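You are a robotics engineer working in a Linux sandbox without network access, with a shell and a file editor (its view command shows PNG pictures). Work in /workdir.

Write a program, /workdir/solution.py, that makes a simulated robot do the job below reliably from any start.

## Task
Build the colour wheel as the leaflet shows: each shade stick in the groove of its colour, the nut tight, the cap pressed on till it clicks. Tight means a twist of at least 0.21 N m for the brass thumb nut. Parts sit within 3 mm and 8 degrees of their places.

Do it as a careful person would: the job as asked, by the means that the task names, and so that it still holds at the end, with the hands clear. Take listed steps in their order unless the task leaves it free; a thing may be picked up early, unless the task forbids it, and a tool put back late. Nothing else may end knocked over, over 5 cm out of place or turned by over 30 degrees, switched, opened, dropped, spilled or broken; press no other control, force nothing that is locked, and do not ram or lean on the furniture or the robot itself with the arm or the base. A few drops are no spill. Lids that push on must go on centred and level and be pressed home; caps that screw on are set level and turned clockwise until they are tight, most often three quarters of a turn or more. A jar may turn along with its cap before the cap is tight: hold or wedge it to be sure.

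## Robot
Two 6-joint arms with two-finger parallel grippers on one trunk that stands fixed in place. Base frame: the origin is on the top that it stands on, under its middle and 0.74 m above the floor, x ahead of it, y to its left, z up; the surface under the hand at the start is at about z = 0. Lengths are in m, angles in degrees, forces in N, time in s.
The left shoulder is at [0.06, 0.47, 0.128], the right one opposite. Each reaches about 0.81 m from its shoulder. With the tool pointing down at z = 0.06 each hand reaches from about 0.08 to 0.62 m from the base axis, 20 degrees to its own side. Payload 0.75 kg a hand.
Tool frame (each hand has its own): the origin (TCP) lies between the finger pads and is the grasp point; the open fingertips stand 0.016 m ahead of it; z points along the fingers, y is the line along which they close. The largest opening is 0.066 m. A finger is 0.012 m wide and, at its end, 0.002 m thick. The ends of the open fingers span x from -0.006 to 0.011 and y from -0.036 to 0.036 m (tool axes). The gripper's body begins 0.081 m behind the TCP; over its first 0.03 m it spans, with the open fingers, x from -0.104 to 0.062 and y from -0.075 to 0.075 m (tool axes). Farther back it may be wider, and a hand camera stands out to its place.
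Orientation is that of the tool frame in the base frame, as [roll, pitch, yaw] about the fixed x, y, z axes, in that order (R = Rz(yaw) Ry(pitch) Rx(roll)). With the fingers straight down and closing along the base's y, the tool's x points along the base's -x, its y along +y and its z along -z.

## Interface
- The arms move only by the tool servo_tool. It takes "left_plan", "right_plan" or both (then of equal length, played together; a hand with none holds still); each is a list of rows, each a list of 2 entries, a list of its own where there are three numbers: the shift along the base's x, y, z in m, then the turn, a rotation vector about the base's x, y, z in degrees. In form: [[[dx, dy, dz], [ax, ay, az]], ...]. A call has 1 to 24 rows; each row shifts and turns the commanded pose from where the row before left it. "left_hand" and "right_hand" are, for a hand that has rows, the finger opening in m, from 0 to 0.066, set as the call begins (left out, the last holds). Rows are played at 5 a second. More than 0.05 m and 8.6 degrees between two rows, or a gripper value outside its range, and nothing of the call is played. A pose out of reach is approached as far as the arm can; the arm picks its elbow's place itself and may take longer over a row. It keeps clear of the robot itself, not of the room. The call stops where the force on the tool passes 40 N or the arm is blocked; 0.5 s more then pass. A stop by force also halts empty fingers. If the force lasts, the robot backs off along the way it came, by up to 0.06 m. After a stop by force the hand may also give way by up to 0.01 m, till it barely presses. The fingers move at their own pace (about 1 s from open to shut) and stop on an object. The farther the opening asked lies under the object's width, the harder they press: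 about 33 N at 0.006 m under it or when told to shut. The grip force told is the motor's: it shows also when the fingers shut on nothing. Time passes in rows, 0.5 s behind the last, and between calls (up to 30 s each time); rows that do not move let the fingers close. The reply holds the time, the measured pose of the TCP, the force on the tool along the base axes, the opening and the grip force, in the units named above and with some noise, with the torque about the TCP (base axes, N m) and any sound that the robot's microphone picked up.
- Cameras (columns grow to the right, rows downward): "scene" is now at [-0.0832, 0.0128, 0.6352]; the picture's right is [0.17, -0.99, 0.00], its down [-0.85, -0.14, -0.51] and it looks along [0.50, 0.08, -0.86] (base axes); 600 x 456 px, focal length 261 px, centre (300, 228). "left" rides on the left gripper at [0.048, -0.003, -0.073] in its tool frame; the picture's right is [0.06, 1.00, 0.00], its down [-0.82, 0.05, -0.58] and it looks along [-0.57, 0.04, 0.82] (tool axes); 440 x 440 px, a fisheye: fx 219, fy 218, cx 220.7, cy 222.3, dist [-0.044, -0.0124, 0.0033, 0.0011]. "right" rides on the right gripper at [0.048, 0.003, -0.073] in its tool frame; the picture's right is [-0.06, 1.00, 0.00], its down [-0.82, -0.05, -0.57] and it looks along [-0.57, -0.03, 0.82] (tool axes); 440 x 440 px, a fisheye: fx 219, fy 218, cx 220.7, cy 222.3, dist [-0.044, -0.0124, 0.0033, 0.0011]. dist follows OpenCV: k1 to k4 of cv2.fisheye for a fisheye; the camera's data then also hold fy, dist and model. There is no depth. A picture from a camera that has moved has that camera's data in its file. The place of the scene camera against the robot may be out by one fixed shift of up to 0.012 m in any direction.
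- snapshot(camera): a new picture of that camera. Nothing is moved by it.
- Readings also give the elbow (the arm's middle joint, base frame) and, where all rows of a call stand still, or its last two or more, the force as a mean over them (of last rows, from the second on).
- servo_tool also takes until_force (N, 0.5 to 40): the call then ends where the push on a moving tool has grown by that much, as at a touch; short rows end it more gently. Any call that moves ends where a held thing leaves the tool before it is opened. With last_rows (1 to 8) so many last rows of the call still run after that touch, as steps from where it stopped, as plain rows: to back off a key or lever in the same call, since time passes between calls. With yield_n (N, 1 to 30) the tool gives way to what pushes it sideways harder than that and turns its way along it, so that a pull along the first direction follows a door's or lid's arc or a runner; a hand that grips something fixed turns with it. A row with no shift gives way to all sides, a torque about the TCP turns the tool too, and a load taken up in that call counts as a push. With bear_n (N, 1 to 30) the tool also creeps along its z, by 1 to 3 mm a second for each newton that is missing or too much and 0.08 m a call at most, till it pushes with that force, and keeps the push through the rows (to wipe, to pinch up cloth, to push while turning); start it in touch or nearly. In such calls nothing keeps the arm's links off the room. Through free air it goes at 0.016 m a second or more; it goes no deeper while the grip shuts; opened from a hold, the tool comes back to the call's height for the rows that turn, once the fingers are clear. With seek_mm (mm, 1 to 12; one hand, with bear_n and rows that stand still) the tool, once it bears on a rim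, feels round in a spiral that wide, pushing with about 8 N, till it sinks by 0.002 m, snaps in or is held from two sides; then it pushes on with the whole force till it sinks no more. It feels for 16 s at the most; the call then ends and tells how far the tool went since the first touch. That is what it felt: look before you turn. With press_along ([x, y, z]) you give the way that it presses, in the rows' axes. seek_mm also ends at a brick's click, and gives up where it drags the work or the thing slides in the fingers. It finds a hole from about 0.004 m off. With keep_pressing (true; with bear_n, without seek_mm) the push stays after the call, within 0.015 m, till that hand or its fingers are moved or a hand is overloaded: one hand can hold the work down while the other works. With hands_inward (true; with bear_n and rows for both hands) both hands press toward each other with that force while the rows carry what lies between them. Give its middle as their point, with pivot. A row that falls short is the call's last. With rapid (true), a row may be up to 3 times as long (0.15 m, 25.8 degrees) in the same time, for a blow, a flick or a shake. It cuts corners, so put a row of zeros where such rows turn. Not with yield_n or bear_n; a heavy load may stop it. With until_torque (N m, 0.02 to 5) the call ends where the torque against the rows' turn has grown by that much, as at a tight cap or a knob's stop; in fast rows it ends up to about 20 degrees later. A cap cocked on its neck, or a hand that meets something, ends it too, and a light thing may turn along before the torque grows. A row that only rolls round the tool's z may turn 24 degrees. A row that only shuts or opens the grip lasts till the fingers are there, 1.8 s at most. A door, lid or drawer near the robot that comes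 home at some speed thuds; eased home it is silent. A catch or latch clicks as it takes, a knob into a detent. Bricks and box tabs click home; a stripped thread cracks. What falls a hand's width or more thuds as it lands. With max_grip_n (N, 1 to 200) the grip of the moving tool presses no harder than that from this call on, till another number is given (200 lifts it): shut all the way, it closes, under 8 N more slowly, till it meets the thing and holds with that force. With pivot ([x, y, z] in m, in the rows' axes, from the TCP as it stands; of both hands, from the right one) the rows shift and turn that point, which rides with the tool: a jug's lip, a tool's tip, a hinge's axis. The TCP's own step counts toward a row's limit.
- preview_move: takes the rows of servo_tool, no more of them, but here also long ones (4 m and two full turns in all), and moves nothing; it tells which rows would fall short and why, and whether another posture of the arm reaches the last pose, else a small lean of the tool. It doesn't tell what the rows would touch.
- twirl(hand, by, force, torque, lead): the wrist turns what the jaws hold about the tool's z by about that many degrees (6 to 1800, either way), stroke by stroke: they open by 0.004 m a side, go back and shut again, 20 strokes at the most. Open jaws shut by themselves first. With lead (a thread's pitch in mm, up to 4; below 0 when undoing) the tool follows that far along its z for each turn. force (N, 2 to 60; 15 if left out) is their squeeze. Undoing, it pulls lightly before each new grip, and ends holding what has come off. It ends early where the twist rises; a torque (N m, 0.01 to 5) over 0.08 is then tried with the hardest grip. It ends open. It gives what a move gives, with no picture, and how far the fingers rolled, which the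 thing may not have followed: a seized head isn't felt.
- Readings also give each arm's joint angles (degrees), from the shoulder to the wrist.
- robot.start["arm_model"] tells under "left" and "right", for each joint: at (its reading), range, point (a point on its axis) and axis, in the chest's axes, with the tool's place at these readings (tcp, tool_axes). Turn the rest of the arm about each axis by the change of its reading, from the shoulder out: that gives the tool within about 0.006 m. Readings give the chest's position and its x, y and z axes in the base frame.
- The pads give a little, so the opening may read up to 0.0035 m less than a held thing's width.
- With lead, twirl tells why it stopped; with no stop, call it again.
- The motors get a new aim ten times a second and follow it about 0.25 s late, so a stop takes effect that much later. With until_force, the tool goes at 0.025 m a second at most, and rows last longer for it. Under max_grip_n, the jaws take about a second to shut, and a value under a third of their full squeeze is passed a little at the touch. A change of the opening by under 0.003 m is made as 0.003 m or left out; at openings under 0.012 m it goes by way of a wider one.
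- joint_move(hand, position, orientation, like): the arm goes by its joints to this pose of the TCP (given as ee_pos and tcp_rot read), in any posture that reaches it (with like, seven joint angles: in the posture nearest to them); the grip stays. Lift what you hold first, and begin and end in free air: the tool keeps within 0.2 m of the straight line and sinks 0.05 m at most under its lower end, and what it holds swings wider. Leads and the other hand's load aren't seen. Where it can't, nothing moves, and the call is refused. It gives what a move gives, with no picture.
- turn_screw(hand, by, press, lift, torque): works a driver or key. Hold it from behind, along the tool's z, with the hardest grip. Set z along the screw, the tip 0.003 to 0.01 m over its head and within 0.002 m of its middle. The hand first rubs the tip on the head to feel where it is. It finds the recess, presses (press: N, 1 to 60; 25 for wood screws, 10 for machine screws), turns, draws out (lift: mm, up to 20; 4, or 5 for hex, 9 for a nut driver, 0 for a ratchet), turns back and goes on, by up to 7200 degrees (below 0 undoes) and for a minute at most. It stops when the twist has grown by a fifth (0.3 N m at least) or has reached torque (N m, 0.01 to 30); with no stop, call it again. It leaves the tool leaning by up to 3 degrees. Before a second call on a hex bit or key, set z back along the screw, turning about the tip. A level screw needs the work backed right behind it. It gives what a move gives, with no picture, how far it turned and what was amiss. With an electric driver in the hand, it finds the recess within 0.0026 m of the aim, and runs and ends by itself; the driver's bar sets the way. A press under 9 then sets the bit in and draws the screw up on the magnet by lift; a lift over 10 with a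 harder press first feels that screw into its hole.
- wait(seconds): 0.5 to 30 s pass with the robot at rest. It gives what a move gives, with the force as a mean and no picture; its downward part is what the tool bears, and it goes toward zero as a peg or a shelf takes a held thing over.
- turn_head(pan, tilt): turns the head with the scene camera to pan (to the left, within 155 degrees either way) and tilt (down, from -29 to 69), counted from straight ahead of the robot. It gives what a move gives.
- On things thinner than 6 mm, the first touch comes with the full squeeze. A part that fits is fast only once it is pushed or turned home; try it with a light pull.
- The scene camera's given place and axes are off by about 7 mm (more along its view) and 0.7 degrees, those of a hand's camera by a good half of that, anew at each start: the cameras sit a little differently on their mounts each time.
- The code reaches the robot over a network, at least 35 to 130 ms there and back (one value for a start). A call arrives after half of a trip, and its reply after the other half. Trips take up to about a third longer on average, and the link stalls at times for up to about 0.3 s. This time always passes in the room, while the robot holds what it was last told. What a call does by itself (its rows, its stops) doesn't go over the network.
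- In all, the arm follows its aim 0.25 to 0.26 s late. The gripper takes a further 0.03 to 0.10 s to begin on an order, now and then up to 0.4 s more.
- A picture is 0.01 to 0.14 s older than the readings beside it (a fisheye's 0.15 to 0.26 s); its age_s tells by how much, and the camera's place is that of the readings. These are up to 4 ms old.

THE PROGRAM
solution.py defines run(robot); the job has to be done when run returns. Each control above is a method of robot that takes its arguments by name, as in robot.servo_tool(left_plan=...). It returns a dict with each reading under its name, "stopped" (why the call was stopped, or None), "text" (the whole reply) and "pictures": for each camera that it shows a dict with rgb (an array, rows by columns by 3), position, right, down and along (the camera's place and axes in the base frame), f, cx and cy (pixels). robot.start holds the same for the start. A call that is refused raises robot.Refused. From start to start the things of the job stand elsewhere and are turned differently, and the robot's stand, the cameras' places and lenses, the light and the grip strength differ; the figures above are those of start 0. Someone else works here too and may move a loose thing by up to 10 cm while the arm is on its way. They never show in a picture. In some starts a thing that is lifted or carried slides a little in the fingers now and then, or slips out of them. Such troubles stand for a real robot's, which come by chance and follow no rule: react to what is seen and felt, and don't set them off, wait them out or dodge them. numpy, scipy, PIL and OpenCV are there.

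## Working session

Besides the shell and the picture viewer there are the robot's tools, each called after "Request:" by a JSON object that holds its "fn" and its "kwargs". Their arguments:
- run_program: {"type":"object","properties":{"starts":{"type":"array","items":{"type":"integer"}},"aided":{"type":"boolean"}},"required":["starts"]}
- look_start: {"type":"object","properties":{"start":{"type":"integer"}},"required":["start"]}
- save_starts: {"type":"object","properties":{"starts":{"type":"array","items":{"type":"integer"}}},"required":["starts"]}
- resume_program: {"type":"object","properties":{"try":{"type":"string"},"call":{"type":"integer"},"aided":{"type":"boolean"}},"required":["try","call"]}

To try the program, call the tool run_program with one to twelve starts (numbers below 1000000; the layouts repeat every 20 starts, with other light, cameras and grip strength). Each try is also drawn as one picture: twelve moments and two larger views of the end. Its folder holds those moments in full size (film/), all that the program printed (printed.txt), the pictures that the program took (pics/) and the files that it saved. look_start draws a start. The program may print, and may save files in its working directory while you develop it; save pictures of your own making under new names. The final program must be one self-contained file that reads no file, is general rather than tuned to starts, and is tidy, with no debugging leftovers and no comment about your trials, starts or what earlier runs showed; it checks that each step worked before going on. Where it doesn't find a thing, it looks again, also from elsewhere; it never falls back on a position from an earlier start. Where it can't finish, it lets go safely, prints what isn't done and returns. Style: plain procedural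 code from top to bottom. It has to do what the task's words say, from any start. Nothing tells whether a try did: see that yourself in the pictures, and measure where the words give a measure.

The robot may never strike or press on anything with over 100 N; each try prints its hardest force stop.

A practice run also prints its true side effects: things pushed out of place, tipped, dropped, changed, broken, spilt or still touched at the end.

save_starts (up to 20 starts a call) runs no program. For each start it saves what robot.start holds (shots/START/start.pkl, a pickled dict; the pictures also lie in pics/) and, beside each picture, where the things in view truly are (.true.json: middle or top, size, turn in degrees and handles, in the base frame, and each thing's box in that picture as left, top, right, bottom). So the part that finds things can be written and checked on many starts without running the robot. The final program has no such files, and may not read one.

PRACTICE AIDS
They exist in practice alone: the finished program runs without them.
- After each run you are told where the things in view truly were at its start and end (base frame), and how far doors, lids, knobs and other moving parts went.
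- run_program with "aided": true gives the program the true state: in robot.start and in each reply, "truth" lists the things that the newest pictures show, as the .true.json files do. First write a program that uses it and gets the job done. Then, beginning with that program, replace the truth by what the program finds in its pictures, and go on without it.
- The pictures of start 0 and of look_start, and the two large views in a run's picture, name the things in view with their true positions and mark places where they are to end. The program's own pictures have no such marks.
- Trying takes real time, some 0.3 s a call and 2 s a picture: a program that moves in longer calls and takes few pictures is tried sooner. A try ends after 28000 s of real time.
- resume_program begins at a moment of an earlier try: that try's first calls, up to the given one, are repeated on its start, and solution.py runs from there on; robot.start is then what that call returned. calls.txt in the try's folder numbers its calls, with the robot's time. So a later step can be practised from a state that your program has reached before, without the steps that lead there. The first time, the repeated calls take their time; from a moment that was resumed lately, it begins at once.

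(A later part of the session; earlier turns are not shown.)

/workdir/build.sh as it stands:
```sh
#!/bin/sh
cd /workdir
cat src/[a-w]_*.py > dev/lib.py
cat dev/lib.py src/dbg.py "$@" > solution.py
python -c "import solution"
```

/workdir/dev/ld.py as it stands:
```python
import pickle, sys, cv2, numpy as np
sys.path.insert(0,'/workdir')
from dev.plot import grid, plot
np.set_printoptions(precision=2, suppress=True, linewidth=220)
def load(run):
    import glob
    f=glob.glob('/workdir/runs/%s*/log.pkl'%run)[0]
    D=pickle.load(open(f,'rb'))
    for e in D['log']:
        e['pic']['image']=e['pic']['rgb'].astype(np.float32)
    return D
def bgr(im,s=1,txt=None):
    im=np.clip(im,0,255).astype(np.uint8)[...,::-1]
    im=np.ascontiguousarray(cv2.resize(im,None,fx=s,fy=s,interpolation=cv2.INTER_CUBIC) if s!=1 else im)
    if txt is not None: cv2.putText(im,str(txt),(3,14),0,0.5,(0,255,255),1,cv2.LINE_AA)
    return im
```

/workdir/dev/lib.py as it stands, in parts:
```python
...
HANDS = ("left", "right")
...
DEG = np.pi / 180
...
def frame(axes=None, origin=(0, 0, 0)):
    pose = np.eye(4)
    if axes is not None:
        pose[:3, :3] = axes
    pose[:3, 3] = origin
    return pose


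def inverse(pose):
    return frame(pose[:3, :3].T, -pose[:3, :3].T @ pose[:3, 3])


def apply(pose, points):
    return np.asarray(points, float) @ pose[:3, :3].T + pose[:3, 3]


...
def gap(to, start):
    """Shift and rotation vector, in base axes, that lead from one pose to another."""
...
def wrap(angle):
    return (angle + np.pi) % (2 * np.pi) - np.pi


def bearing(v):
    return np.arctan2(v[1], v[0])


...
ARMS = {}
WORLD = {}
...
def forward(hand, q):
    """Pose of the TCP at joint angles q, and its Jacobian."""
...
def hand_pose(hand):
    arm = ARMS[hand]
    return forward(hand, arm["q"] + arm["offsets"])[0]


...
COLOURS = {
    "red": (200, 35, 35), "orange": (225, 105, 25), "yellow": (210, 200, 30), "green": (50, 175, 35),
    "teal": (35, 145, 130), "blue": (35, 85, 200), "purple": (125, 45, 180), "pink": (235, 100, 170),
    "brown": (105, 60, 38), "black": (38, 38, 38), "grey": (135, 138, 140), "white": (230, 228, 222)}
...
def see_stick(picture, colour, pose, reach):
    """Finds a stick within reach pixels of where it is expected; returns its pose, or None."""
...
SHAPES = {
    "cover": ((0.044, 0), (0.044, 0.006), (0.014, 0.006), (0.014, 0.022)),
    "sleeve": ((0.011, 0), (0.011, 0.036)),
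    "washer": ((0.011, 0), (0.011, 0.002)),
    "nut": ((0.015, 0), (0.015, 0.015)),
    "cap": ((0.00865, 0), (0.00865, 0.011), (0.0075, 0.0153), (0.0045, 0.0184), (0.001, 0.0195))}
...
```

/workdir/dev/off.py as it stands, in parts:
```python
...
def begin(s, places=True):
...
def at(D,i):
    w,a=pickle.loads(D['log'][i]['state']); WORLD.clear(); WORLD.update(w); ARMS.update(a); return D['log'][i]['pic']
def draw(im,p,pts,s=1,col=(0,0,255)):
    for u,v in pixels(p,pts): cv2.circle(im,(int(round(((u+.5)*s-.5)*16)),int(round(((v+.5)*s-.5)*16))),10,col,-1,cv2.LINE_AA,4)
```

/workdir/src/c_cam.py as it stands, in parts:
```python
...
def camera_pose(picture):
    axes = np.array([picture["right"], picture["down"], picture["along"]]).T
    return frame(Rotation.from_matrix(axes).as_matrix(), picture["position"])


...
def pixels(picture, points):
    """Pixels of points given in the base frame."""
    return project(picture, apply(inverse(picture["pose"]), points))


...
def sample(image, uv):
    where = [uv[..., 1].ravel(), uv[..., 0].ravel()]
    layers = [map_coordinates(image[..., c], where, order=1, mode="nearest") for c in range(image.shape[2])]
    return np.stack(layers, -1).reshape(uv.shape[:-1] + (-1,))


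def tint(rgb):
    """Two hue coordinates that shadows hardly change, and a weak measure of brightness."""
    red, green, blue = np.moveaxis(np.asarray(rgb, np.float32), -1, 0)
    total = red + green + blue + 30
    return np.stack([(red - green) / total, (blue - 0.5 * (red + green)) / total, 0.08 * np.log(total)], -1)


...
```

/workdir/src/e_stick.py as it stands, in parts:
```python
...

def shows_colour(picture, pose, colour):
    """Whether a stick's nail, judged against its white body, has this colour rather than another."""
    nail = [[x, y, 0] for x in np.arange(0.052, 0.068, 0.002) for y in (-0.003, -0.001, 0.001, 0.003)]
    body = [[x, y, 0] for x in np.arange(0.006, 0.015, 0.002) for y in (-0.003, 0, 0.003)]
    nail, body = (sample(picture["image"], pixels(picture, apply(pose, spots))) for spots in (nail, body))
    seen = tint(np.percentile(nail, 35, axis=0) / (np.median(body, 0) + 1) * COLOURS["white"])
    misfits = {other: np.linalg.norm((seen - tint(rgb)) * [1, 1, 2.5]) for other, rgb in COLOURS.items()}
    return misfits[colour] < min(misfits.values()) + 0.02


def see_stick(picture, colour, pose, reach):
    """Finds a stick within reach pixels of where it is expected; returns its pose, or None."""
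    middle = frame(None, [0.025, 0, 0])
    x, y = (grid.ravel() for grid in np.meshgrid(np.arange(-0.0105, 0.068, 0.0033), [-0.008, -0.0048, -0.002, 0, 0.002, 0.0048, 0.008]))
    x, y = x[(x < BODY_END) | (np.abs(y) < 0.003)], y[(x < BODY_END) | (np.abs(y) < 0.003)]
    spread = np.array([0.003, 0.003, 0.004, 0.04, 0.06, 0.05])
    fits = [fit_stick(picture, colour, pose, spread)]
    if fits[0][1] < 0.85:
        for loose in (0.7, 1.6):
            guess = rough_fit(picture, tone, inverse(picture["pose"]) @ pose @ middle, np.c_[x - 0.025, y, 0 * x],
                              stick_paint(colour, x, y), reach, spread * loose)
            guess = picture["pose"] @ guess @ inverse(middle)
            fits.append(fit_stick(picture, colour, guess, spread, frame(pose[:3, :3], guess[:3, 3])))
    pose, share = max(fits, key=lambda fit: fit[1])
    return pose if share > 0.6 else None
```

Request:
{"fn": "run_program", "kwargs": {"starts": [0,5]}}

```text
start 0: the program ran to its end; ended at 501 s after 371 calls; force stops 0; side effects: none; picture: runs/019_start0/film.png
truly, at the start (base frame, m): wheel stand middle [0.319, 0.002, 0.071], turned -91.0 degrees; red shade stick middle [0.347, 0.253, 0.019], turned 89.0 degrees; orange shade stick middle [0.379, -0.227, 0.019], turned -91.0 degrees; yellow shade stick middle [0.215, 0.256, 0.019], turned 89.0 degrees; green shade stick middle [0.247, -0.224, 0.019], turned -91.0 degrees; teal shade stick middle [0.435, 0.251, 0.019], turned 89.0 degrees; blue shade stick middle [0.291, -0.225, 0.019], turned -91.0 degrees; purple shade stick middle [0.259, 0.255, 0.019], turned 89.0 degrees; pink shade stick middle [0.423, -0.228, 0.019], turned -91.0 degrees; brown shade stick middle [0.203,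 -0.223, 0.019], turned -91.0 degrees; black shade stick middle [0.391, 0.252, 0.019], turned 89.0 degrees; grey shade stick middle [0.335, -0.226, 0.019], turned -91.0 degrees; white shade stick middle [0.303, 0.254, 0.019], turned 89.0 degrees; black wheel cover middle [0.393, 0.147, 0.019], turned -91.0 degrees; pink grip sleeve middle [0.446, -0.154, 0.026], turned 139.0 degrees; wide washer middle [0.316, -0.136, 0.017], turned -91.0 degrees
truly, at the end (base frame, m): wheel stand middle [0.319, 0.002, 0.071], turned -91.0 degrees; red shade stick middle [0.385, 0.001, 0.048], turned -1.0 degrees; orange shade stick middle [0.376, -0.033, 0.048], turned -32.0 degrees; yellow shade stick middle [0.351, -0.056, 0.048], turned -61.0 degrees; green shade stick middle [0.317, -0.065, 0.048], turned -91.0 degrees; teal shade stick middle [0.285, -0.055, 0.048], turned -121.0 degrees; blue shade stick middle [0.26, -0.03, 0.048], turned -151.0 degrees; purple shade stick middle [0.252, 0.003, 0.048], turned 179.0 degrees; pink shade stick middle [0.262, 0.037, 0.048], turned 149.0 degrees; brown shade stick middle [0.287, 0.061, 0.048], turned 119.0 degrees; black shade stick middle [0.32, 0.068, 0.048], turned 89.0 degrees; grey shade stick middle [0.335, -0.226, 0.019], turned -91.0 degrees; white shade stick middle [0.303, 0.254, 0.019], turned 89.0 degrees; black wheel cover middle [0.393, 0.147, 0.019], turned -91.0 degrees; pink grip sleeve middle [0.446, -0.154, 0.026], turned 139.0 degrees; wide washer middle [0.316, -0.136, 0.017], turned -91.0 degrees
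[81] ready [316.4   2.6  46.8] [ 0.   0.2 -1.8] 17
[479] TROUBLE grey the grey stick is not where it was
[492] TROUBLE white the white stick is not where it was
[501] built 10

start 5: the program ran to its end; ended at 565 s after 439 calls; force stops 0; side effects: none; picture: runs/019_start5/film.png
truly, at the start (base frame, m): wheel stand middle [0.365, -0.052, 0.071], turned -90.0 degrees; red shade stick middle [0.387, 0.2, 0.019], turned 90.0 degrees; orange shade stick middle [0.431, -0.28, 0.019], turned -90.0 degrees; yellow shade stick middle [0.255, 0.2, 0.019], turned 90.0 degrees; green shade stick middle [0.299, -0.28, 0.019], turned -90.0 degrees; teal shade stick middle [0.475, 0.2, 0.019], turned 90.0 degrees; blue shade stick middle [0.343, -0.28, 0.019], turned -90.0 degrees; purple shade stick middle [0.299, 0.2, 0.019], turned 90.0 degrees; pink shade stick middle [0.475, -0.28, 0.019], turned -90.0 degrees; brown shade stick middle [0.255, -0.28, 0.019], turned -90.0 degrees; black shade stick middle [0.431, 0.2, 0.019], turned 90.0 degrees; grey shade stick middle [0.387, -0.28, 0.019], turned -90.0 degrees; white shade stick middle [0.343, 0.2, 0.019], turned 90.0 degrees; black wheel cover middle [0.435, 0.095, 0.019], turned -90.0 degrees; pink grip sleeve middle [0.426, -0.165, 0.026], turned 88.0 degrees; wide washer middle [0.365, -0.19, 0.017], turned -90.0 degrees
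truly, at the end (base frame, m): wheel stand middle [0.365, -0.052, 0.071], turned -90.0 degrees; red shade stick middle [0.431, -0.052, 0.048], turned 0.0 degrees; orange shade stick middle [0.423, -0.085, 0.048], turned -30.0 degrees; yellow shade stick middle [0.398, -0.11, 0.048], turned -60.0 degrees; green shade stick middle [0.365, -0.118, 0.048], turned -90.0 degrees; teal shade stick middle [0.332, -0.11, 0.048], turned -120.0 degrees; blue shade stick middle [0.308, -0.085, 0.048], turned -150.0 degrees; purple shade stick middle [0.299, -0.052, 0.048], turned -179.0 degrees; pink shade stick middle [0.307, -0.019, 0.048], turned 150.0 degrees; brown shade stick middle [0.332, 0.005, 0.048], turned 120.0 degrees; black shade stick middle [0.365, 0.014, 0.048], turned 90.0 degrees; grey shade stick middle [0.387, -0.28, 0.019], turned -90.0 degrees; white shade stick middle [0.343, 0.199, 0.019], turned 90.0 degrees; black wheel cover middle [0.435, 0.095, 0.019], turned -90.0 degrees; pink grip sleeve middle [0.426, -0.165, 0.026], turned 88.0 degrees; brass thumb nut middle [0.245, 0.05, 0.016], turned -45.0 degrees
[80] ready [373.1 -57.9  49.5] [-0.1 -0.3 -0.9] 17
[540] TROUBLE grey the grey stick is not where it was
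[555] TROUBLE white the white stick is not where it was
[565] built 10
```

```bash
cd /workdir; grep -n -B8 TROUBLE runs/019_start0/trace.txt | cut -c1-200;  grep -n -B6 TROUBLE runs/019_start5/trace.txt | cut -c1-200; grep camgap runs/019_start0/trace.txt | sed -n '1~5p' | cut -c1-100
```

```text
569-[469]    see black [0.1 0.2 0.1] [0.3 0.9 0.5] at [317.6  35.7  48.5] [ 0.3  0.5 88.7]
570-[469]    wheel [ 0.2  0.1 -0.1] [ 0.3 -0.2  0. ] 76
571-[469] PLAN grey 10.0 right [61.6  0.   9.8] [180.  12. 180.] [0. 0. 0.] [10. -7. -0.]
572-[474]   travel left [240. 340. 230.] [180.   0. 180.] err [ 0.1  1.4 -0.8] [0.3 0.4 0.2] F [ 7.2 -6.6  3.3]
573-[479]   travel right [ 330.7 -255.4   56.5] [179.7   5.8  87.8] err [ 0.2 -0.1 -1.4] [0.  0.1 0. ] F [2.2 0.8 5.6]
574-[479]    camgap [ 0.5 -1.   0.  -0.   0.1 -0. ]
575-[479] look 92 right call 357
576-[479]    see grey [-0.  -0.3  0.9] [ 0.1 -0.9  0.3] at [ 332.8 -192.2   18.9] [  0.5   0.3 -91.8]
577:[479] TROUBLE grey the grey stick is not where it was
578-[480]    fingers 0.028 0.0281 0.0
579-[482]    fingers 0.028 0.0281 0.0
580-[484] PLAN white 1.3 left [63.   0.   9.7] [180.   7. 180.] [0. 0. 0.] [ 0. -7.  0.]
581-[488]   travel right [ 240. -340.  230.] [180.   0. 180.] err [ 1.  -1.2  1.2] [ 0.3 -0.2 -0. ] F [ 0.9  1.  -6.8]
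582-[492]   travel left [304.1 284.6  62. ] [179.9   7.  -92. ] err [-0.2  0.3 -0.6] [0.2 0.1 0.2] F [ 0.2 -1.8  5.3]
583-[492]    camgap [-0.4 -0.5 -0.4  0.   0.1 -0. ]
584-[492] look 93 left call 365
585-[492]    see white [-0.6 -0.3 -1.9] [ 0.1 -0.5  0. ] at [302.2 221.   20.4] [ 0.2 -0.5 88.1]
586:[492] TROUBLE white the white stick is not where it was
646-[532] PLAN grey 1.2 right [63.   0.   9.7] [180.   7. 180.] [0. 0. 0.] [ 0. -7.  0.]
647-[536]   travel left [240. 340. 230.] [180.   0. 180.] err [-0.6 -0.3  0.2] [-0.1 -0.1 -0.2] F [ 7.5 -7.   4.1]
648-[540]   travel right [ 388.7 -314.9   61.3] [179.8   7.1  89.3] err [-1.6 -0.8 -0.3] [-0.3  0.1 -0.3] F [1.6 0.4 5.2]
649-[540]    camgap [-0.7  1.   0.1 -0.2  0.1 -0. ]
650-[540] look 106 right call 424
651-[540]    see grey [0.5 0.2 0.6] [-0.1 -0.6 -0.2] at [ 389.7 -252.4   22. ] [  0.1  -0.7 -90.9]
652:[540] TROUBLE grey the grey stick is not where it was
--
655-[545] PLAN white 8.2 left [63.   0.   9.7] [180.   7. 180.] [0. 0. 0.] [-10.  -7.   0.]
656-[550]   travel right [ 240. -340.  230.] [180.   0. 180.] err [-0.6  1.3  0. ] [ 0.  -0.1  0.3] F [ 2.1  0.2 -6.1]
657-[555]   travel left [353.  224.   63.1] [179.8   7.2 -90.9] err [ 0.5  0.6 -0.4] [0.1 0.1 0.1] F [ 1.2 -1.8  5. ]
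658-[555]    camgap [ 0.   1.3  0.   0.1  0.2 -0. ]
659-[555] look 107 left call 432
660-[555]    see white [-0.5 -0.  -1.3] [0.  0.4 0. ] at [351.9 160.5  21.8] [ 0.3  0.1 89.1]
661:[555] TROUBLE white the white stick is not where it was
[14]    camgap [ 0.9  0.2 -0.1 -0.1 -0.   0.1]
[27]    camgap [ 0.6  0.1 -0.3 -0.1 -0.  -0. ]
[44]    camgap [-0.8 -0.  -0.   0.  -0.  -0. ]
[58]    camgap [-1.2  0.   0.2  0.  -0.  -0. ]
[85]    camgap [-0.2 -0.7 -0.3  0.   0.1 -0. ]
[108]    camgap [ 0.2  0.4 -0.3 -0.  -0.  -0. ]
[134]    camgap [ 0.  -0.1  0.2 -0.   0.   0. ]
[157]    camgap [-0.3 -0.6 -0.2  0.   0.1  0. ]
[185]    camgap [ 0.8 -0.3 -0.3 -0.1  0.   0.1]
[215]    camgap [ 0.3 -0.9  0.4 -0.   0.  -0. ]
[233]    camgap [-0.1 -0.9 -0.5  0.1  0.  -0. ]
[265]    camgap [ 0.8 -0.8 -0.1 -0.1  0.1  0. ]
[304]    camgap [-0.  -1.8  0.3 -0.1  0.1 -0. ]
[330]    camgap [-0.3 -0.5 -0.3  0.1  0.   0. ]
[360]    camgap [ 0.7 -1.1 -0.2 -0.1  0.  -0. ]
[388]    camgap [-0.8 -1.6  0.1  0.   0.1 -0. ]
[421]    camgap [-1.1 -1.2  0.5 -0.   0.1  0. ]
[450]    camgap [-0.3 -0.5 -0.1  0.   0.1  0. ]
[469]    camgap [-0.3 -0.5 -0.2  0.1  0.1 -0. ]
```

```bash
cd /workdir/dev; cat > q1.py <<'E'
from off import *
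ims=[]
for run,idx in (('019_start0',(92,93)),('019_start5',(106,107))):
    D=load(run)
    for i,c in zip(idx,('grey','white')):
        p=at(D,i); pose=see_stick(p,c,WORLD['places'][c],30)
        nail = [[x, y, 0] for x in np.arange(0.052, 0.068, 0.002) for y in (-0.003, -0.001, 0.001, 0.003)]
        body = [[x, y, 0] for x in np.arange(0.006, 0.015, 0.002) for y in (-0.003, 0, 0.003)]
        im=bgr(p['image'],1.5); draw(im,p,apply(pose,nail),1.5); draw(im,p,apply(pose,body),1.5); ims.append(im)
        n,b=(sample(p["image"], pixels(p, apply(pose, s))) for s in (nail, body))
        print(c,np.percentile(n,35,axis=0),np.median(b,0))
cv2.imwrite('/tmp/a.png',np.vstack([np.hstack(ims[:2]),np.hstack(ims[2:])]))
E
python q1.py
```

```text
grey [63.98 64.17 63.45] [253.04 253.38 246.68]
white [110.72 106.96  98.27] [248.05 244.05 232.05]
grey [63.65 61.02 58.74] [243.05 232.94 221.36]
white [112.44 106.42  98.26] [240.03 234.19 224.92]
```

View /tmp/a.png

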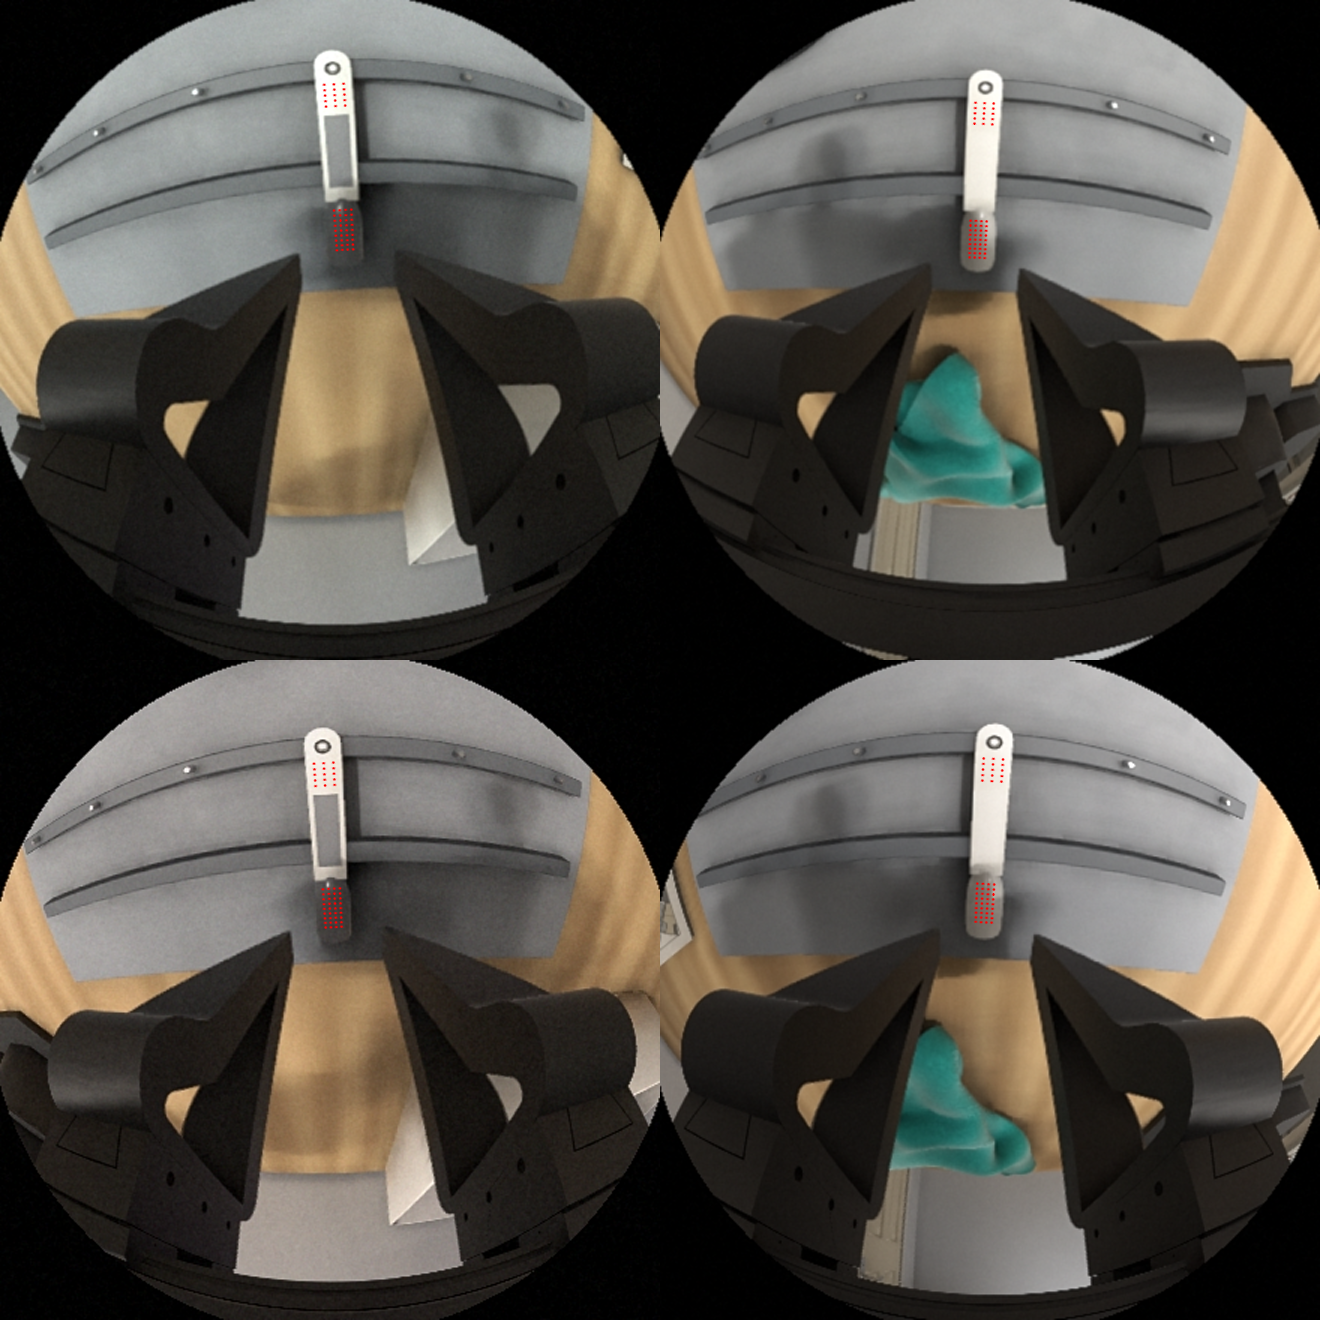

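```bash
cd /workdir/dev; cat p4.py; cat > q2.py <<'E'
from off import *
import re,glob
rows=[]
for run in ('019_start0','019_start5','017_start7','017_start0','017_start5'):
    D=load(run); T=open(glob.glob('/workdir/runs/%s/trace.txt'%run)[0]).read().split('\n')
    cur=None; done=set()
    for l in T:
        m=re.search(r'\] look (\d+) (left|right)',l)
        if m: cur=int(m.group(1)); continue
        m=re.search(r'see (\w+) \[.*at \[(.*?)\] \[(.*?)\]',l)
        if m and cur is not None:
            c=m.group(1); pos=np.array(m.group(2).split(),float)/1e3; e=np.array(m.group(3).split(),float)
            if pos[2]>0.026: continue
            pose=frame(Rotation.from_euler('xyz',e,True).as_matrix(),pos); p=D['log'][cur]['pic']
            nail = [[x, y, 0] for x in np.arange(0.052, 0.068, 0.002) for y in (-0.003, -0.001, 0.001, 0.003)]
            lab = [[x, y, 0] for x in np.arange(0.020, 0.036, 0.002) for y in (-0.0012, 0, 0.0012)]
            body = [[x, y, 0] for x in np.arange(0.006, 0.015, 0.002) for y in (-0.003, 0, 0.003)]
            n,la,b=(sample(p["image"], pixels(p, apply(pose, s))) for s in (nail,lab, body))
            b=np.median(b,0)
            rows.append((c,np.linalg.norm(p['pose'][:3,3]-pos),np.percentile(n,35,axis=0)/b*230,np.median(la,0)/b*230,b,run,cur))
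for c in COLOURS:
    for far in (0,1):
        R=[r for r in rows if r[0]==c and (r[1]>0.17)==far]
        if R: print('%7s'%c,far,len(R),'nail',np.min([r[2] for r in R],0).round(),np.max([r[2] for r in R],0).round(),'label',np.min([r[3] for r in R],0).round(),np.max([r[3] for r in R],0).round())
pickle.dump(rows,open('/tmp/rows.pkl','wb'))
E
python q2.py
```

```text
from off import *
import dev.lib as L
for run in sys.argv[1:]:
  D=load(run); n=[i for i,e in enumerate(D['log']) if abs(hand_pose.__globals__['np'].linalg.norm(e['pic']['pose'][1,3]))>0.17 and e['camera']!='scene' and e['time']>48][:2]
  for i in n:
    p=at(D,i); hand=p['hand']; side=np.sign(ARMS[hand]["shoulder"][1]); heading=bearing(WORLD["mat"][:3, 0]) + side * 90 * DEG; out=[]
    for c,G in spot_sticks(p,list(COLOURS),RACK_TOP,[heading]).items():
        for k,(sc,g) in enumerate(G):
            T=see_stick(p,c,g,4) if sc>0.4 and side * apply(inverse(WORLD["mat"]), g[:3, 3])[1] > 0.1 else None
            if T is not None and shows_colour(p,T,c):
                nail = [[x, y, 0] for x in np.arange(0.052, 0.068, 0.002) for y in (-0.003, -0.001, 0.001, 0.003)]
                body = [[x, y, 0] for x in np.arange(0.006, 0.015, 0.002) for y in (-0.003, 0, 0.003)]
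                nail, body = (sample(p["image"], pixels(p, apply(T, spots))) for spots in (nail, body))
                out.append('%s %d %.0f %s'%(c,k,T[0,3]*1e3,(np.percentile(nail, 35, axis=0) / (np.median(body, 0) + 1) * COLOURS["white"]).astype(int))); break
    print(run,i,len(out),' | '.join(out))
    red 0 19 nail [54.  5.  6.] [144.  26.  27.] label [108.  12.  14.] [208.  60.  63.]
    red 1 20 nail [110.  41.  32.] [226. 109. 146.] label [148.  69.  56.] [236. 130. 173.]
 orange 0 8 nail [86. 37. 11.] [121.  52.  23.] label [229. 115.  53.] [234. 122.  61.]
 orange 1 5 nail [222. 104.  32.] [226. 109.  36.] label [232. 119.  56.] [233. 125.  63.]
 yellow 0 18 nail [61. 59.  1.] [166. 163.  13.] label [115. 112.   1.] [226. 217.  55.]
 yellow 1 20 nail [42. 67. 28.] [229. 228.  72.] label [124. 118.  56.] [233. 230. 128.]
  green 0 8 nail [14. 61. 12.] [25. 80. 21.] label [ 60. 181.  54.] [ 67. 190.  60.]
  green 1 5 nail [ 41. 168.  28.] [ 48. 188.  36.] label [125. 208. 114.] [132. 217. 122.]
   teal 0 9 nail [ 5. 40. 39.] [ 25. 114. 110.] label [ 5. 74. 73.] [ 59. 153. 152.]
   teal 1 15 nail [32. 76. 28.] [ 48. 188. 185.] label [ 37. 122. 113.] [132. 217. 216.]
   blue 0 4 nail [16. 31. 69.] [22. 38. 88.] label [ 55.  93. 198.] [ 61.  98. 202.]
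   blue 1 5 nail [ 32.  76. 174.] [ 34.  82. 185.] label [ 99. 122. 206.] [108. 132. 216.]
 purple 0 4 nail [40. 13. 56.] [58. 23. 80.] label [135.  55. 191.] [147.  67. 197.]
 purple 1 15 nail [ 32.  44. 139.] [212.  84. 185.] label [ 99.  99. 169.] [236. 132. 223.]
   pink 0 4 nail [89. 33. 57.] [126.  47.  80.] label [227.  97. 162.] [231. 101. 167.]
   pink 1 5 nail [201.  80. 140.] [212.  84. 146.] label [231.  99. 169.] [236. 104. 173.]
  brown 0 4 nail [35. 23. 15.] [50. 31. 24.] label [111.  75.  59.] [116.  79.  63.]
  brown 1 10 nail [110.  67.  32.] [226. 109.  53.] label [148. 118.  56.] [233. 130. 117.]
  black 0 4 nail [16. 15. 14.] [24. 22. 21.] label [54. 53. 54.] [63. 61. 59.]
  black 1 5 nail [35. 33. 33.] [46. 45. 46.] label [50. 49. 48.] [56. 55. 55.]
   grey 0 2 nail [58. 58. 59.] [60. 60. 61.] label [137. 139. 142.] [138. 140. 144.]
   grey 1 5 nail [108. 109. 113.] [127. 125. 129.] label [138. 138. 144.] [144. 143. 145.]
  white 0 2 nail [103. 101.  98.] [108. 105. 101.] label [229. 227. 229.] [230. 230. 231.]
  white 1 10 nail [106. 106. 110.] [224. 219. 210.] label [138. 138. 143.] [230. 230. 229.]
```

```bash
cd /workdir; python - <<'E'
s=open('src/e_stick.py').read()
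a=s.index('def shows_colour'); b=s.index('def see_stick')
s=s[:a]+'''def shows_colour(picture, pose, colour):
    """Whether a stick has this colour rather than another: by the hue of its nail and the brightness of its label."""
    body, label, nail = (np.median(sample(picture["image"], pixels(picture, apply(pose, [[x, y, 0] for x in np.arange(start, end, 0.002)
                                                                                     for y in (-0.002, 0, 0.002)]))), 0) + 1
                         for start, end in ((0.006, 0.015), (0.02, 0.033), (0.052, 0.068)))
    seen = tint(nail / body * COLOURS["white"] * label.sum() / nail.sum())
    misfits = {other: np.linalg.norm((seen - tint(rgb)) * [1, 1, 2]) for other, rgb in COLOURS.items()}
    return misfits[colour] < min(misfits.values()) + 0.02


'''+s[b:]
open('src/e_stick.py','w').write(s)
E
./build.sh; cd dev; cat > q3.py <<'E'
import pickle,numpy as np,sys
sys.path.insert(0,'/workdir')
from dev.lib import *
rows=pickle.load(open('/tmp/rows.pkl','rb'))
for c,d,n,l,b,run,cur in rows:
    seen=tint((n+1)*(l+1).sum()/(n+1).sum()*np.array(COLOURS['white'])/230)
    m={o:np.linalg.norm((seen-tint(r))*[1,1,2]) for o,r in COLOURS.items()}
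    o=sorted(m,key=m.get)
    if o[0]!=c or m[o[1]]-m[o[0]]<0.07: print(c,round(d,2),o[:2],round(m[o[0]],3),round(m[o[1]],3),n.round(),l.round(),run,cur)
E
python q3.py | awk '{k=$1 $3 $4; if(c[k]++<2) print}'
```

```text
red 0.22 ['orange', 'brown'] 0.045 0.201 [222. 109.  36.] [232. 124.  62.] 019_start0 19
red 0.23 ['pink', 'brown'] 0.028 0.235 [203.  81. 141.] [231. 104. 171.] 019_start0 19
red 0.24 ['brown', 'pink'] 0.109 0.199 [114.  74.  53.] [156. 130. 117.] 019_start0 19
yellow 0.22 ['orange', 'brown'] 0.045 0.201 [222. 109.  36.] [232. 124.  62.] 019_start0 19
yellow 0.22 ['green', 'teal'] 0.094 0.428 [ 47. 180.  36.] [131. 214. 121.] 019_start0 19
yellow 0.24 ['brown', 'pink'] 0.109 0.199 [114.  74.  53.] [156. 130. 117.] 019_start0 19
teal 0.21 ['blue', 'teal'] 0.051 0.316 [ 34.  82. 182.] [103. 128. 210.] 019_start0 19
teal 0.22 ['green', 'teal'] 0.094 0.428 [ 47. 180.  36.] [131. 214. 121.] 019_start0 19
purple 0.23 ['pink', 'brown'] 0.028 0.236 [203.  81. 141.] [231. 104. 171.] 019_start0 19
purple 0.21 ['blue', 'teal'] 0.051 0.316 [ 34.  82. 182.] [103. 128. 210.] 019_start0 19
brown 0.22 ['orange', 'brown'] 0.045 0.201 [222. 109.  36.] [232. 124.  62.] 019_start0 19
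grey 0.21 ['grey', 'white'] 0.01 0.072 [123. 124. 128.] [141. 141. 145.] 019_start0 19
white 0.2 ['grey', 'white'] 0.01 0.073 [122. 125. 127.] [140. 141. 144.] 019_start0 19
white 0.21 ['white', 'grey'] 0.017 0.083 [218. 214. 205.] [229. 227. 224.] 019_start0 20
black 0.11 ['black', 'grey'] 0.063 0.127 [22. 22. 21.] [59. 59. 58.] 019_start0 85
grey 0.11 ['grey', 'white'] 0.016 0.075 [58. 58. 59.] [137. 140. 142.] 019_start0 92
white 0.12 ['white', 'grey'] 0.015 0.084 [103. 101.  98.] [230. 230. 231.] 019_start0 93
red 0.21 ['orange', 'brown'] 0.036 0.215 [226. 107.  34.] [233. 125.  63.] 019_start5 19
red 0.22 ['pink', 'brown'] 0.032 0.237 [212.  84. 146.] [236. 102. 172.] 019_start5 19
red 0.24 ['brown', 'pink'] 0.095 0.201 [110.  68.  48.] [153. 123. 108.] 019_start5 19
yellow 0.21 ['orange', 'brown'] 0.036 0.215 [226. 107.  34.] [233. 125.  63.] 019_start5 19
yellow 0.22 ['green', 'teal'] 0.135 0.483 [ 43. 188.  28.] [132. 217. 121.] 019_start5 19
yellow 0.24 ['brown', 'pink'] 0.095 0.201 [110.  68.  48.] [153. 123. 108.] 019_start5 19
teal 0.2 ['blue', 'teal'] 0.051 0.329 [ 33.  80. 185.] [108. 132. 216.] 019_start5 19
teal 0.22 ['green', 'teal'] 0.135 0.483 [ 43. 188.  28.] [132. 217. 121.] 019_start5 19
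purple 0.22 ['pink', 'brown'] 0.032 0.237 [212.  84. 146.] [236. 102. 172.] 019_start5 19
purple 0.2 ['blue', 'teal'] 0.051 0.329 [ 33.  80. 185.] [108. 132. 216.] 019_start5 19
brown 0.21 ['orange', 'brown'] 0.036 0.215 [226. 107.  34.] [233. 125.  63.] 019_start5 19
white 0.2 ['grey', 'white'] 0.017 0.071 [125. 123. 128.] [143. 143. 145.] 019_start5 19
black 0.1 ['black', 'grey'] 0.073 0.131 [24. 22. 21.] [61. 59. 59.] 019_start5 99
```

```bash
cd /workdir/dev; cat > q4.py <<'E'
from off import *
import re,glob
for run in ('019_start0','019_start5'):
    D=load(run); T=open(glob.glob('/workdir/runs/%s/trace.txt'%run)[0]).read().split('\n')
    cur=None; res=[]; grp=0
    for l in T:
        m=re.search(r'\] look (\d+) (left|right)',l)
        if m: cur=int(m.group(1)); continue
        if 'travel' in l: grp+=1
        m=re.search(r'see (\w+) \[.*at \[(.*?)\] \[(.*?)\]',l)
        mw=re.search(r' wheel \[(.*?)\] \[(.*?)\] (\d+)',l)
        if mw and cur>20 and int(mw.group(3))>44:
            p=at(D,cur); h=p['hand']; a=ARMS[h]
            g=gap(camera_pose(p) @ inverse(a["told_mount"]), forward(h, p["q"])[0])
            w=WORLD['wheel'][:3,:3]@np.array(mw.group(1).split(),float)
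            # shift of wheel centre if camera pose were used
            r=WORLD['wheel'][:3,3]-hand_pose(h)[:3,3]
            res.append((grp,w,(g[:3]+np.cross(g[3:],r))*1e3))
    A=[];B=[]
    for (g1,w1,d1),(g2,w2,d2) in zip(res,res[1:]):
        if g1==g2: A.append(w2-w1); B.append(d2-d1)
    A=np.array(A);B=np.array(B)
    print(run,len(A),'rms diff by weight',[(k,np.sqrt(((A+k*B)**2).mean(0)).round(2)) for k in (0,0.5,1)], 'gapdiff',np.sqrt((B**2).mean(0)))
    W=np.array([r[1] for r in res]); G=np.array([r[2] for r in res])
    print(' overall',[(k,(W+k*G).std(0).round(2)) for k in (0,0.5,1)])
E
python q4.py; sed -n '/PLAN pink/,/PLAN brown/p' ../runs/019_start0/trace.txt | cut -c1-170
```

```text
019_start0 31 rms diff by weight [(0, array([0.2 , 0.23, 0.14])), (0.5, array([0.17, 0.16, 0.18])), (1, array([0.19, 0.18, 0.27]))] gapdiff [0.2  0.26 0.23]
 overall [(0, array([0.39, 0.2 , 0.34])), (0.5, array([0.64, 0.34, 0.27])), (1, array([0.92, 0.61, 0.25]))]
019_start5 30 rms diff by weight [(0, array([0.14, 0.24, 0.19])), (0.5, array([0.13, 0.18, 0.18])), (1, array([0.19, 0.19, 0.21]))] gapdiff [0.22 0.25 0.18]
 overall [(0, array([0.81, 1.05, 0.24])), (0.5, array([1.03, 1.2 , 0.23])), (1, array([1.3 , 1.37, 0.26]))]
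[349] PLAN pink 1.3 right [63.   0.   9.7] [180.   7. 180.] [0. 0. 0.] [ 0. -7.  0.]
[356]   travel left [240. 340. 230.] [180.   0. 180.] err [-0.6 -0.3  0.2] [ 0.2  0.  -0.1] F [ 6.1 -6.3  2.9]
[360]   travel right [ 421.  -258.1   56.9] [178.5   6.7  89.3] err [-1.6 -1.8 -0.4] [-0.2  0.  -0.1] F [2.9 3.3 4.8]
[360]    camgap [ 0.7 -1.1 -0.2 -0.1  0.  -0. ]
[360] look 71 right call 266
[360]    see pink [-0. -1.  1.] [-0.2  0.  -1.3] at [ 420.8 -195.    18.4] [  1.3   0.3 -91.8]
[363]    step err [ 0.  -0.1 -0.5] [0.1 0.2 0. ] F [1.3 2.4 5.7]
[363]    camgap [ 0.6 -1.  -0.1 -0.1  0.   0.1]
[363] look 72 right call 269
[363]    see pink [ 0.   0.2 -0. ] [ 0.3 -0.3  0. ] at [ 420.9 -195.    18.4] [  0.3  -0.3 -91.8]
[365]    step err [0.4 0.2 0.4] [-0.1 -0.1  0. ] F [1.3 1.4 4.3]
[367]    fingers 0.0 0.0122 16.8
[368]    camgap [ 0.3 -1.  -0.1 -0.1  0.1  0. ]
[368] look 73 right call 274
[368]    see pink [-0.1 -0.1  0.1] [-0.2 -0.4 -0.3] at [ 420.  -194.4   34.8] [ -0.4  -0.2 -92. ]
[368]    held [64.2  0.4 -0.6] [ 180.    -6.6 -179.8] in seat [-224.9  112.7  -13.1] [ -0.2  -0.2 119.8]
[379]   travel right [235.5  53.1  85.1] [180.   13.7 -31.7] err [0.6 0.6 0. ] [ 0.4 -0.1 -0.1] F [-1.4 -2.2  3.3]
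[379]    camgap [-1.2 -1.1  0.4 -0.   0.1  0. ]
[379] look 74 right call 279
[379]    see pink [-0.   0.  -0.2] [-0.  -0.3 -0.1] at [287.8  19.4  70.3] [  0.4  -7.3 148.2]
[379]    held [64.2  0.4 -0.4] [ 179.9   -6.3 -179.8] in seat [ 0.3  0.9 21.9] [ 0.3 -7.1  0. ]
[379]    wheel [-0.4 -0.3 -0.5] [0.3 0.1 0.1] 68
[382]    step err [0.5 0.3 0.6] [ 0.5 -0.2  0.2] F [1.8 2.9 5. ]
[384]    step err [ 0.  -0.3 -0.7] [-0.2  0.  -0.1] F [-0.6  0.3 -6.6]
[386]    step err [0.4 0.2 0. ] [ 0.2 -0.1 -0.1] F [1.3 2.8 4.8]
[386]    camgap [-0.7 -1.7  0.2 -0.   0.1 -0. ]
[386] look 75 right call 286
[386]    see pink [ 0.  0. -0.] [-0.1 -0.   0. ] at [287.6  19.5  56. ] [ -0.   -7.4 148.4]
[386]    held [64.2  0.5 -0.4] [ 179.8   -6.3 -179.8] in seat [0.5 0.8 7.6] [-0.1 -7.2  0.2]
[386]    wheel [-0.7  0.1 -0.7] [0.3 0.3 0.1] 60
[388]    step err [-0.1 -0.   0.3] [ 0.1  0.1 -0.1] F [1.2 3.4 5. ]
[388]    camgap [-0.8 -1.6  0.1  0.   0.1 -0. ]
[388] look 76 right call 289
[388]    see pink [0.  0.  0.8] [ 0.   0.9 -0. ] at [288.   20.1  48.8] [  0.1  -6.6 148.4]
[388]    held [64.1  0.5 -1.1] [ 179.9   -7.2 -179.7] in seat [0.5 0.1 0.4] [ 0.  -6.4  0.2]
[388]    wheel [-0.4  0.3 -0.7] [0.2 0.4 0.2] 52
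[389]    fingers 0.028 0.0281 0.1
[391]    camgap [-0.9 -1.5  0.3 -0.   0.1  0. ]
[391] look 77 right call 292
[391]    see pink [ 0.1  0.1 -0.1] [ 0.2 -0.1 -0.2] at [287.8  20.2  47.9] [  0.3  -0.7 148.2]
[391]    wheel [-0.4 -0.1 -0.4] [0.4 0.2 0. ] 69
[391] PLAN brown 1.3 right [63.   0.   9.7] [180.   7. 180.] [0. 0. 0.] [ 0. -7.  0.]
```

```bash
cd /workdir/dev; cat > q5.py <<'E'
from off import *
for s in range(20):
    p,P=begin(s); w=WORLD['wheel']; c=w[:3,3]
    d=wrap(bearing(-c)-bearing(w[:3,0]))/DEG
    print(s,(c*1e3).round(),'D %.0f'%(np.hypot(*c[:2])*1e3),'off %.0f'%((d+15)%30-15),list(COLOURS)[int(round(-d/30))%12],'arms',[round(np.linalg.norm((c-ARMS[h]['shoulder'])[:2])*1e3) for h in HANDS],'in mat',(apply(inverse(WORLD['mat']),c)[:2]*1e3).round(),{k:(apply(inverse(WORLD['mat']),P[k][:3,3])[:2]*1e3).round().astype(int).tolist() for k in SHAPES if k in P})
ims=[bgr(begin(s)[0]['rgb'][130:400,130:470],1.5,s) for s in (4,7,11,18)]
cv2.imwrite('/tmp/a.png',np.vstack([np.hstack(ims[:2]),np.hstack(ims[2:])]))
E
python q5.py
```

```text
0 [319.   2.  48.] D 319 off 1 purple arms [535, 538] in mat [  0. -12.] {'cover': [72, 134], 'sleeve': [130, -166], 'washer': [0, -150]}
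1 [365.  -2.  48.] D 365 off -0 purple arms [562, 559] in mat [  0. -12.] {'cover': [70, 135], 'sleeve': [129, -99], 'washer': [0, -150]}
2 [365.  -2.  48.] D 365 off -0 purple arms [562, 559] in mat [  0. -12.] {'cover': [70, 135], 'sleeve': [124, -61], 'washer': [0, -150]}
3 [283. -21.  48.] D 284 off -0 red arms [539, 501] in mat [ 18. -31.] {'cover': [61, 119], 'sleeve': [97, -165], 'washer': [0, -150]}
4 [234.  44.  48.] D 238 off 15 black arms [460, 543] in mat [-81.  34.] {'cover': [93, 124], 'sleeve': [114, 27], 'washer': [0, -150]}
5 [365. -52.  48.] D 369 off -8 purple arms [605, 517] in mat [  0. -12.] {'cover': [70, 135], 'sleeve': [61, -125], 'washer': [0, -150]}
6 [265. -52.  48.] D 270 off -11 purple arms [561, 466] in mat [  0. -12.] {'cover': [70, 135], 'sleeve': [156, -123], 'washer': [0, -150]}
7 [193.   3.  48.] D 193 off -14 white arms [486, 491] in mat [-122.   -7.] {'cover': [77, 51], 'sleeve': [46, -105], 'washer': [0, -150]}
8 [315.  -2.  48.] D 315 off -0 purple arms [536, 533] in mat [  0. -12.] {'cover': [70, 134], 'sleeve': [134, -40], 'washer': [0, -151]}
9 [365. -52.  48.] D 369 off -8 purple arms [605, 518] in mat [  0. -12.] {'cover': [70, 135], 'sleeve': [138, -124], 'washer': [0, -150]}
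10 [267. -24.  48.] D 268 off -13 yellow arms [536, 492] in mat [-98.  16.] {'cover': [70, 134], 'sleeve': [107, 64], 'washer': [0, -150]}
11 [178.  -8.  48.] D 178 off 14 grey arms [492, 477] in mat [-137.  -19.] {'cover': [70, 134], 'sleeve': [87, -36], 'washer': [0, -151]}
12 [370.   7.  48.] D 370 off 1 purple arms [557, 569] in mat [ -0. -12.] {'cover': [70, 135], 'sleeve': [131, -45], 'washer': [0, -150]}
13 [270.   2.  48.] D 270 off 1 purple arms [513, 517] in mat [  0. -12.] {'cover': [70, 135], 'sleeve': [70, -135], 'washer': [1, -150]}
14 [332. -12.  48.] D 332 off -14 purple arms [554, 533] in mat [ 17. -22.] {'cover': [70, 135], 'sleeve': [158, -96], 'washer': [0, -150]}
15 [315.  -2.  48.] D 315 off -0 purple arms [536, 533] in mat [  0. -12.] {'cover': [70, 134], 'sleeve': [129, -112], 'washer': [0, -151]}
16 [265.  -2.  48.] D 265 off -0 purple arms [515, 511] in mat [  0. -12.] {'cover': [70, 135], 'sleeve': [107, -111], 'washer': [0, -150]}
17 [317.   2.  48.] D 317 off -1 purple arms [534, 537] in mat [ -1. -12.] {'cover': [71, 135], 'sleeve': [106, -59], 'washer': [-1, -150]}
18 [252. -34.  48.] D 254 off 1 pink arms [540, 476] in mat [-113.    5.] {'cover': [104, 36], 'sleeve': [77, -58], 'washer': [0, -150]}
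19 [265. -52.  48.] D 270 off -11 purple arms [561, 465] in mat [  0. -12.] {'cover': [70, 134], 'sleeve': [135, -27], 'washer': [0, -150]}
```

View /tmp/a.png

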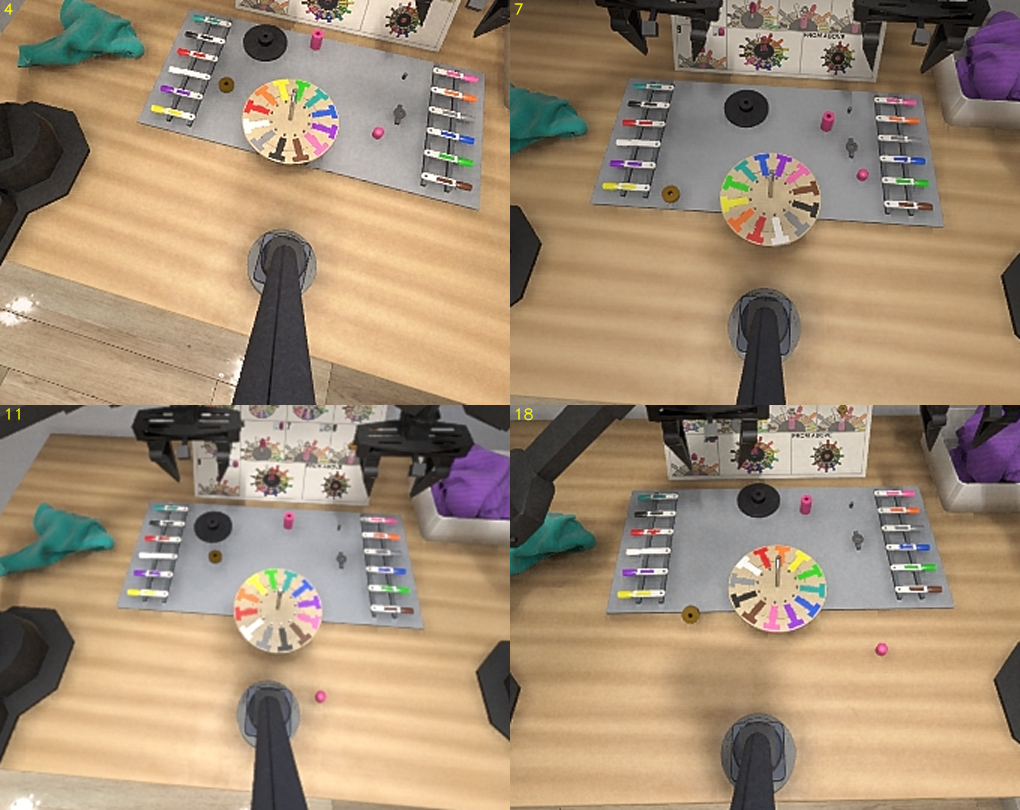

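```bash
cd /workdir/dev; cat > q6.py <<'E'
from ld import *
D=load('008'); print(len(D['log']), D['log'][28].keys())
ims=[bgr(D['log'][i]['pic']['rgb'][60:330,90:350],1.25,i) for i in (28,29,30,31,32,34,35,36,38,40,42,43,47,49,50,52)]
cv2.imwrite('/tmp/a.png',np.vstack([np.hstack(ims[k:k+4]) for k in range(0,16,4)]))
E
python q6.py
```

```text
56 dict_keys(['pic', 'camera', 'tag', 'time', 'world', 'arms', 'truth'])
```

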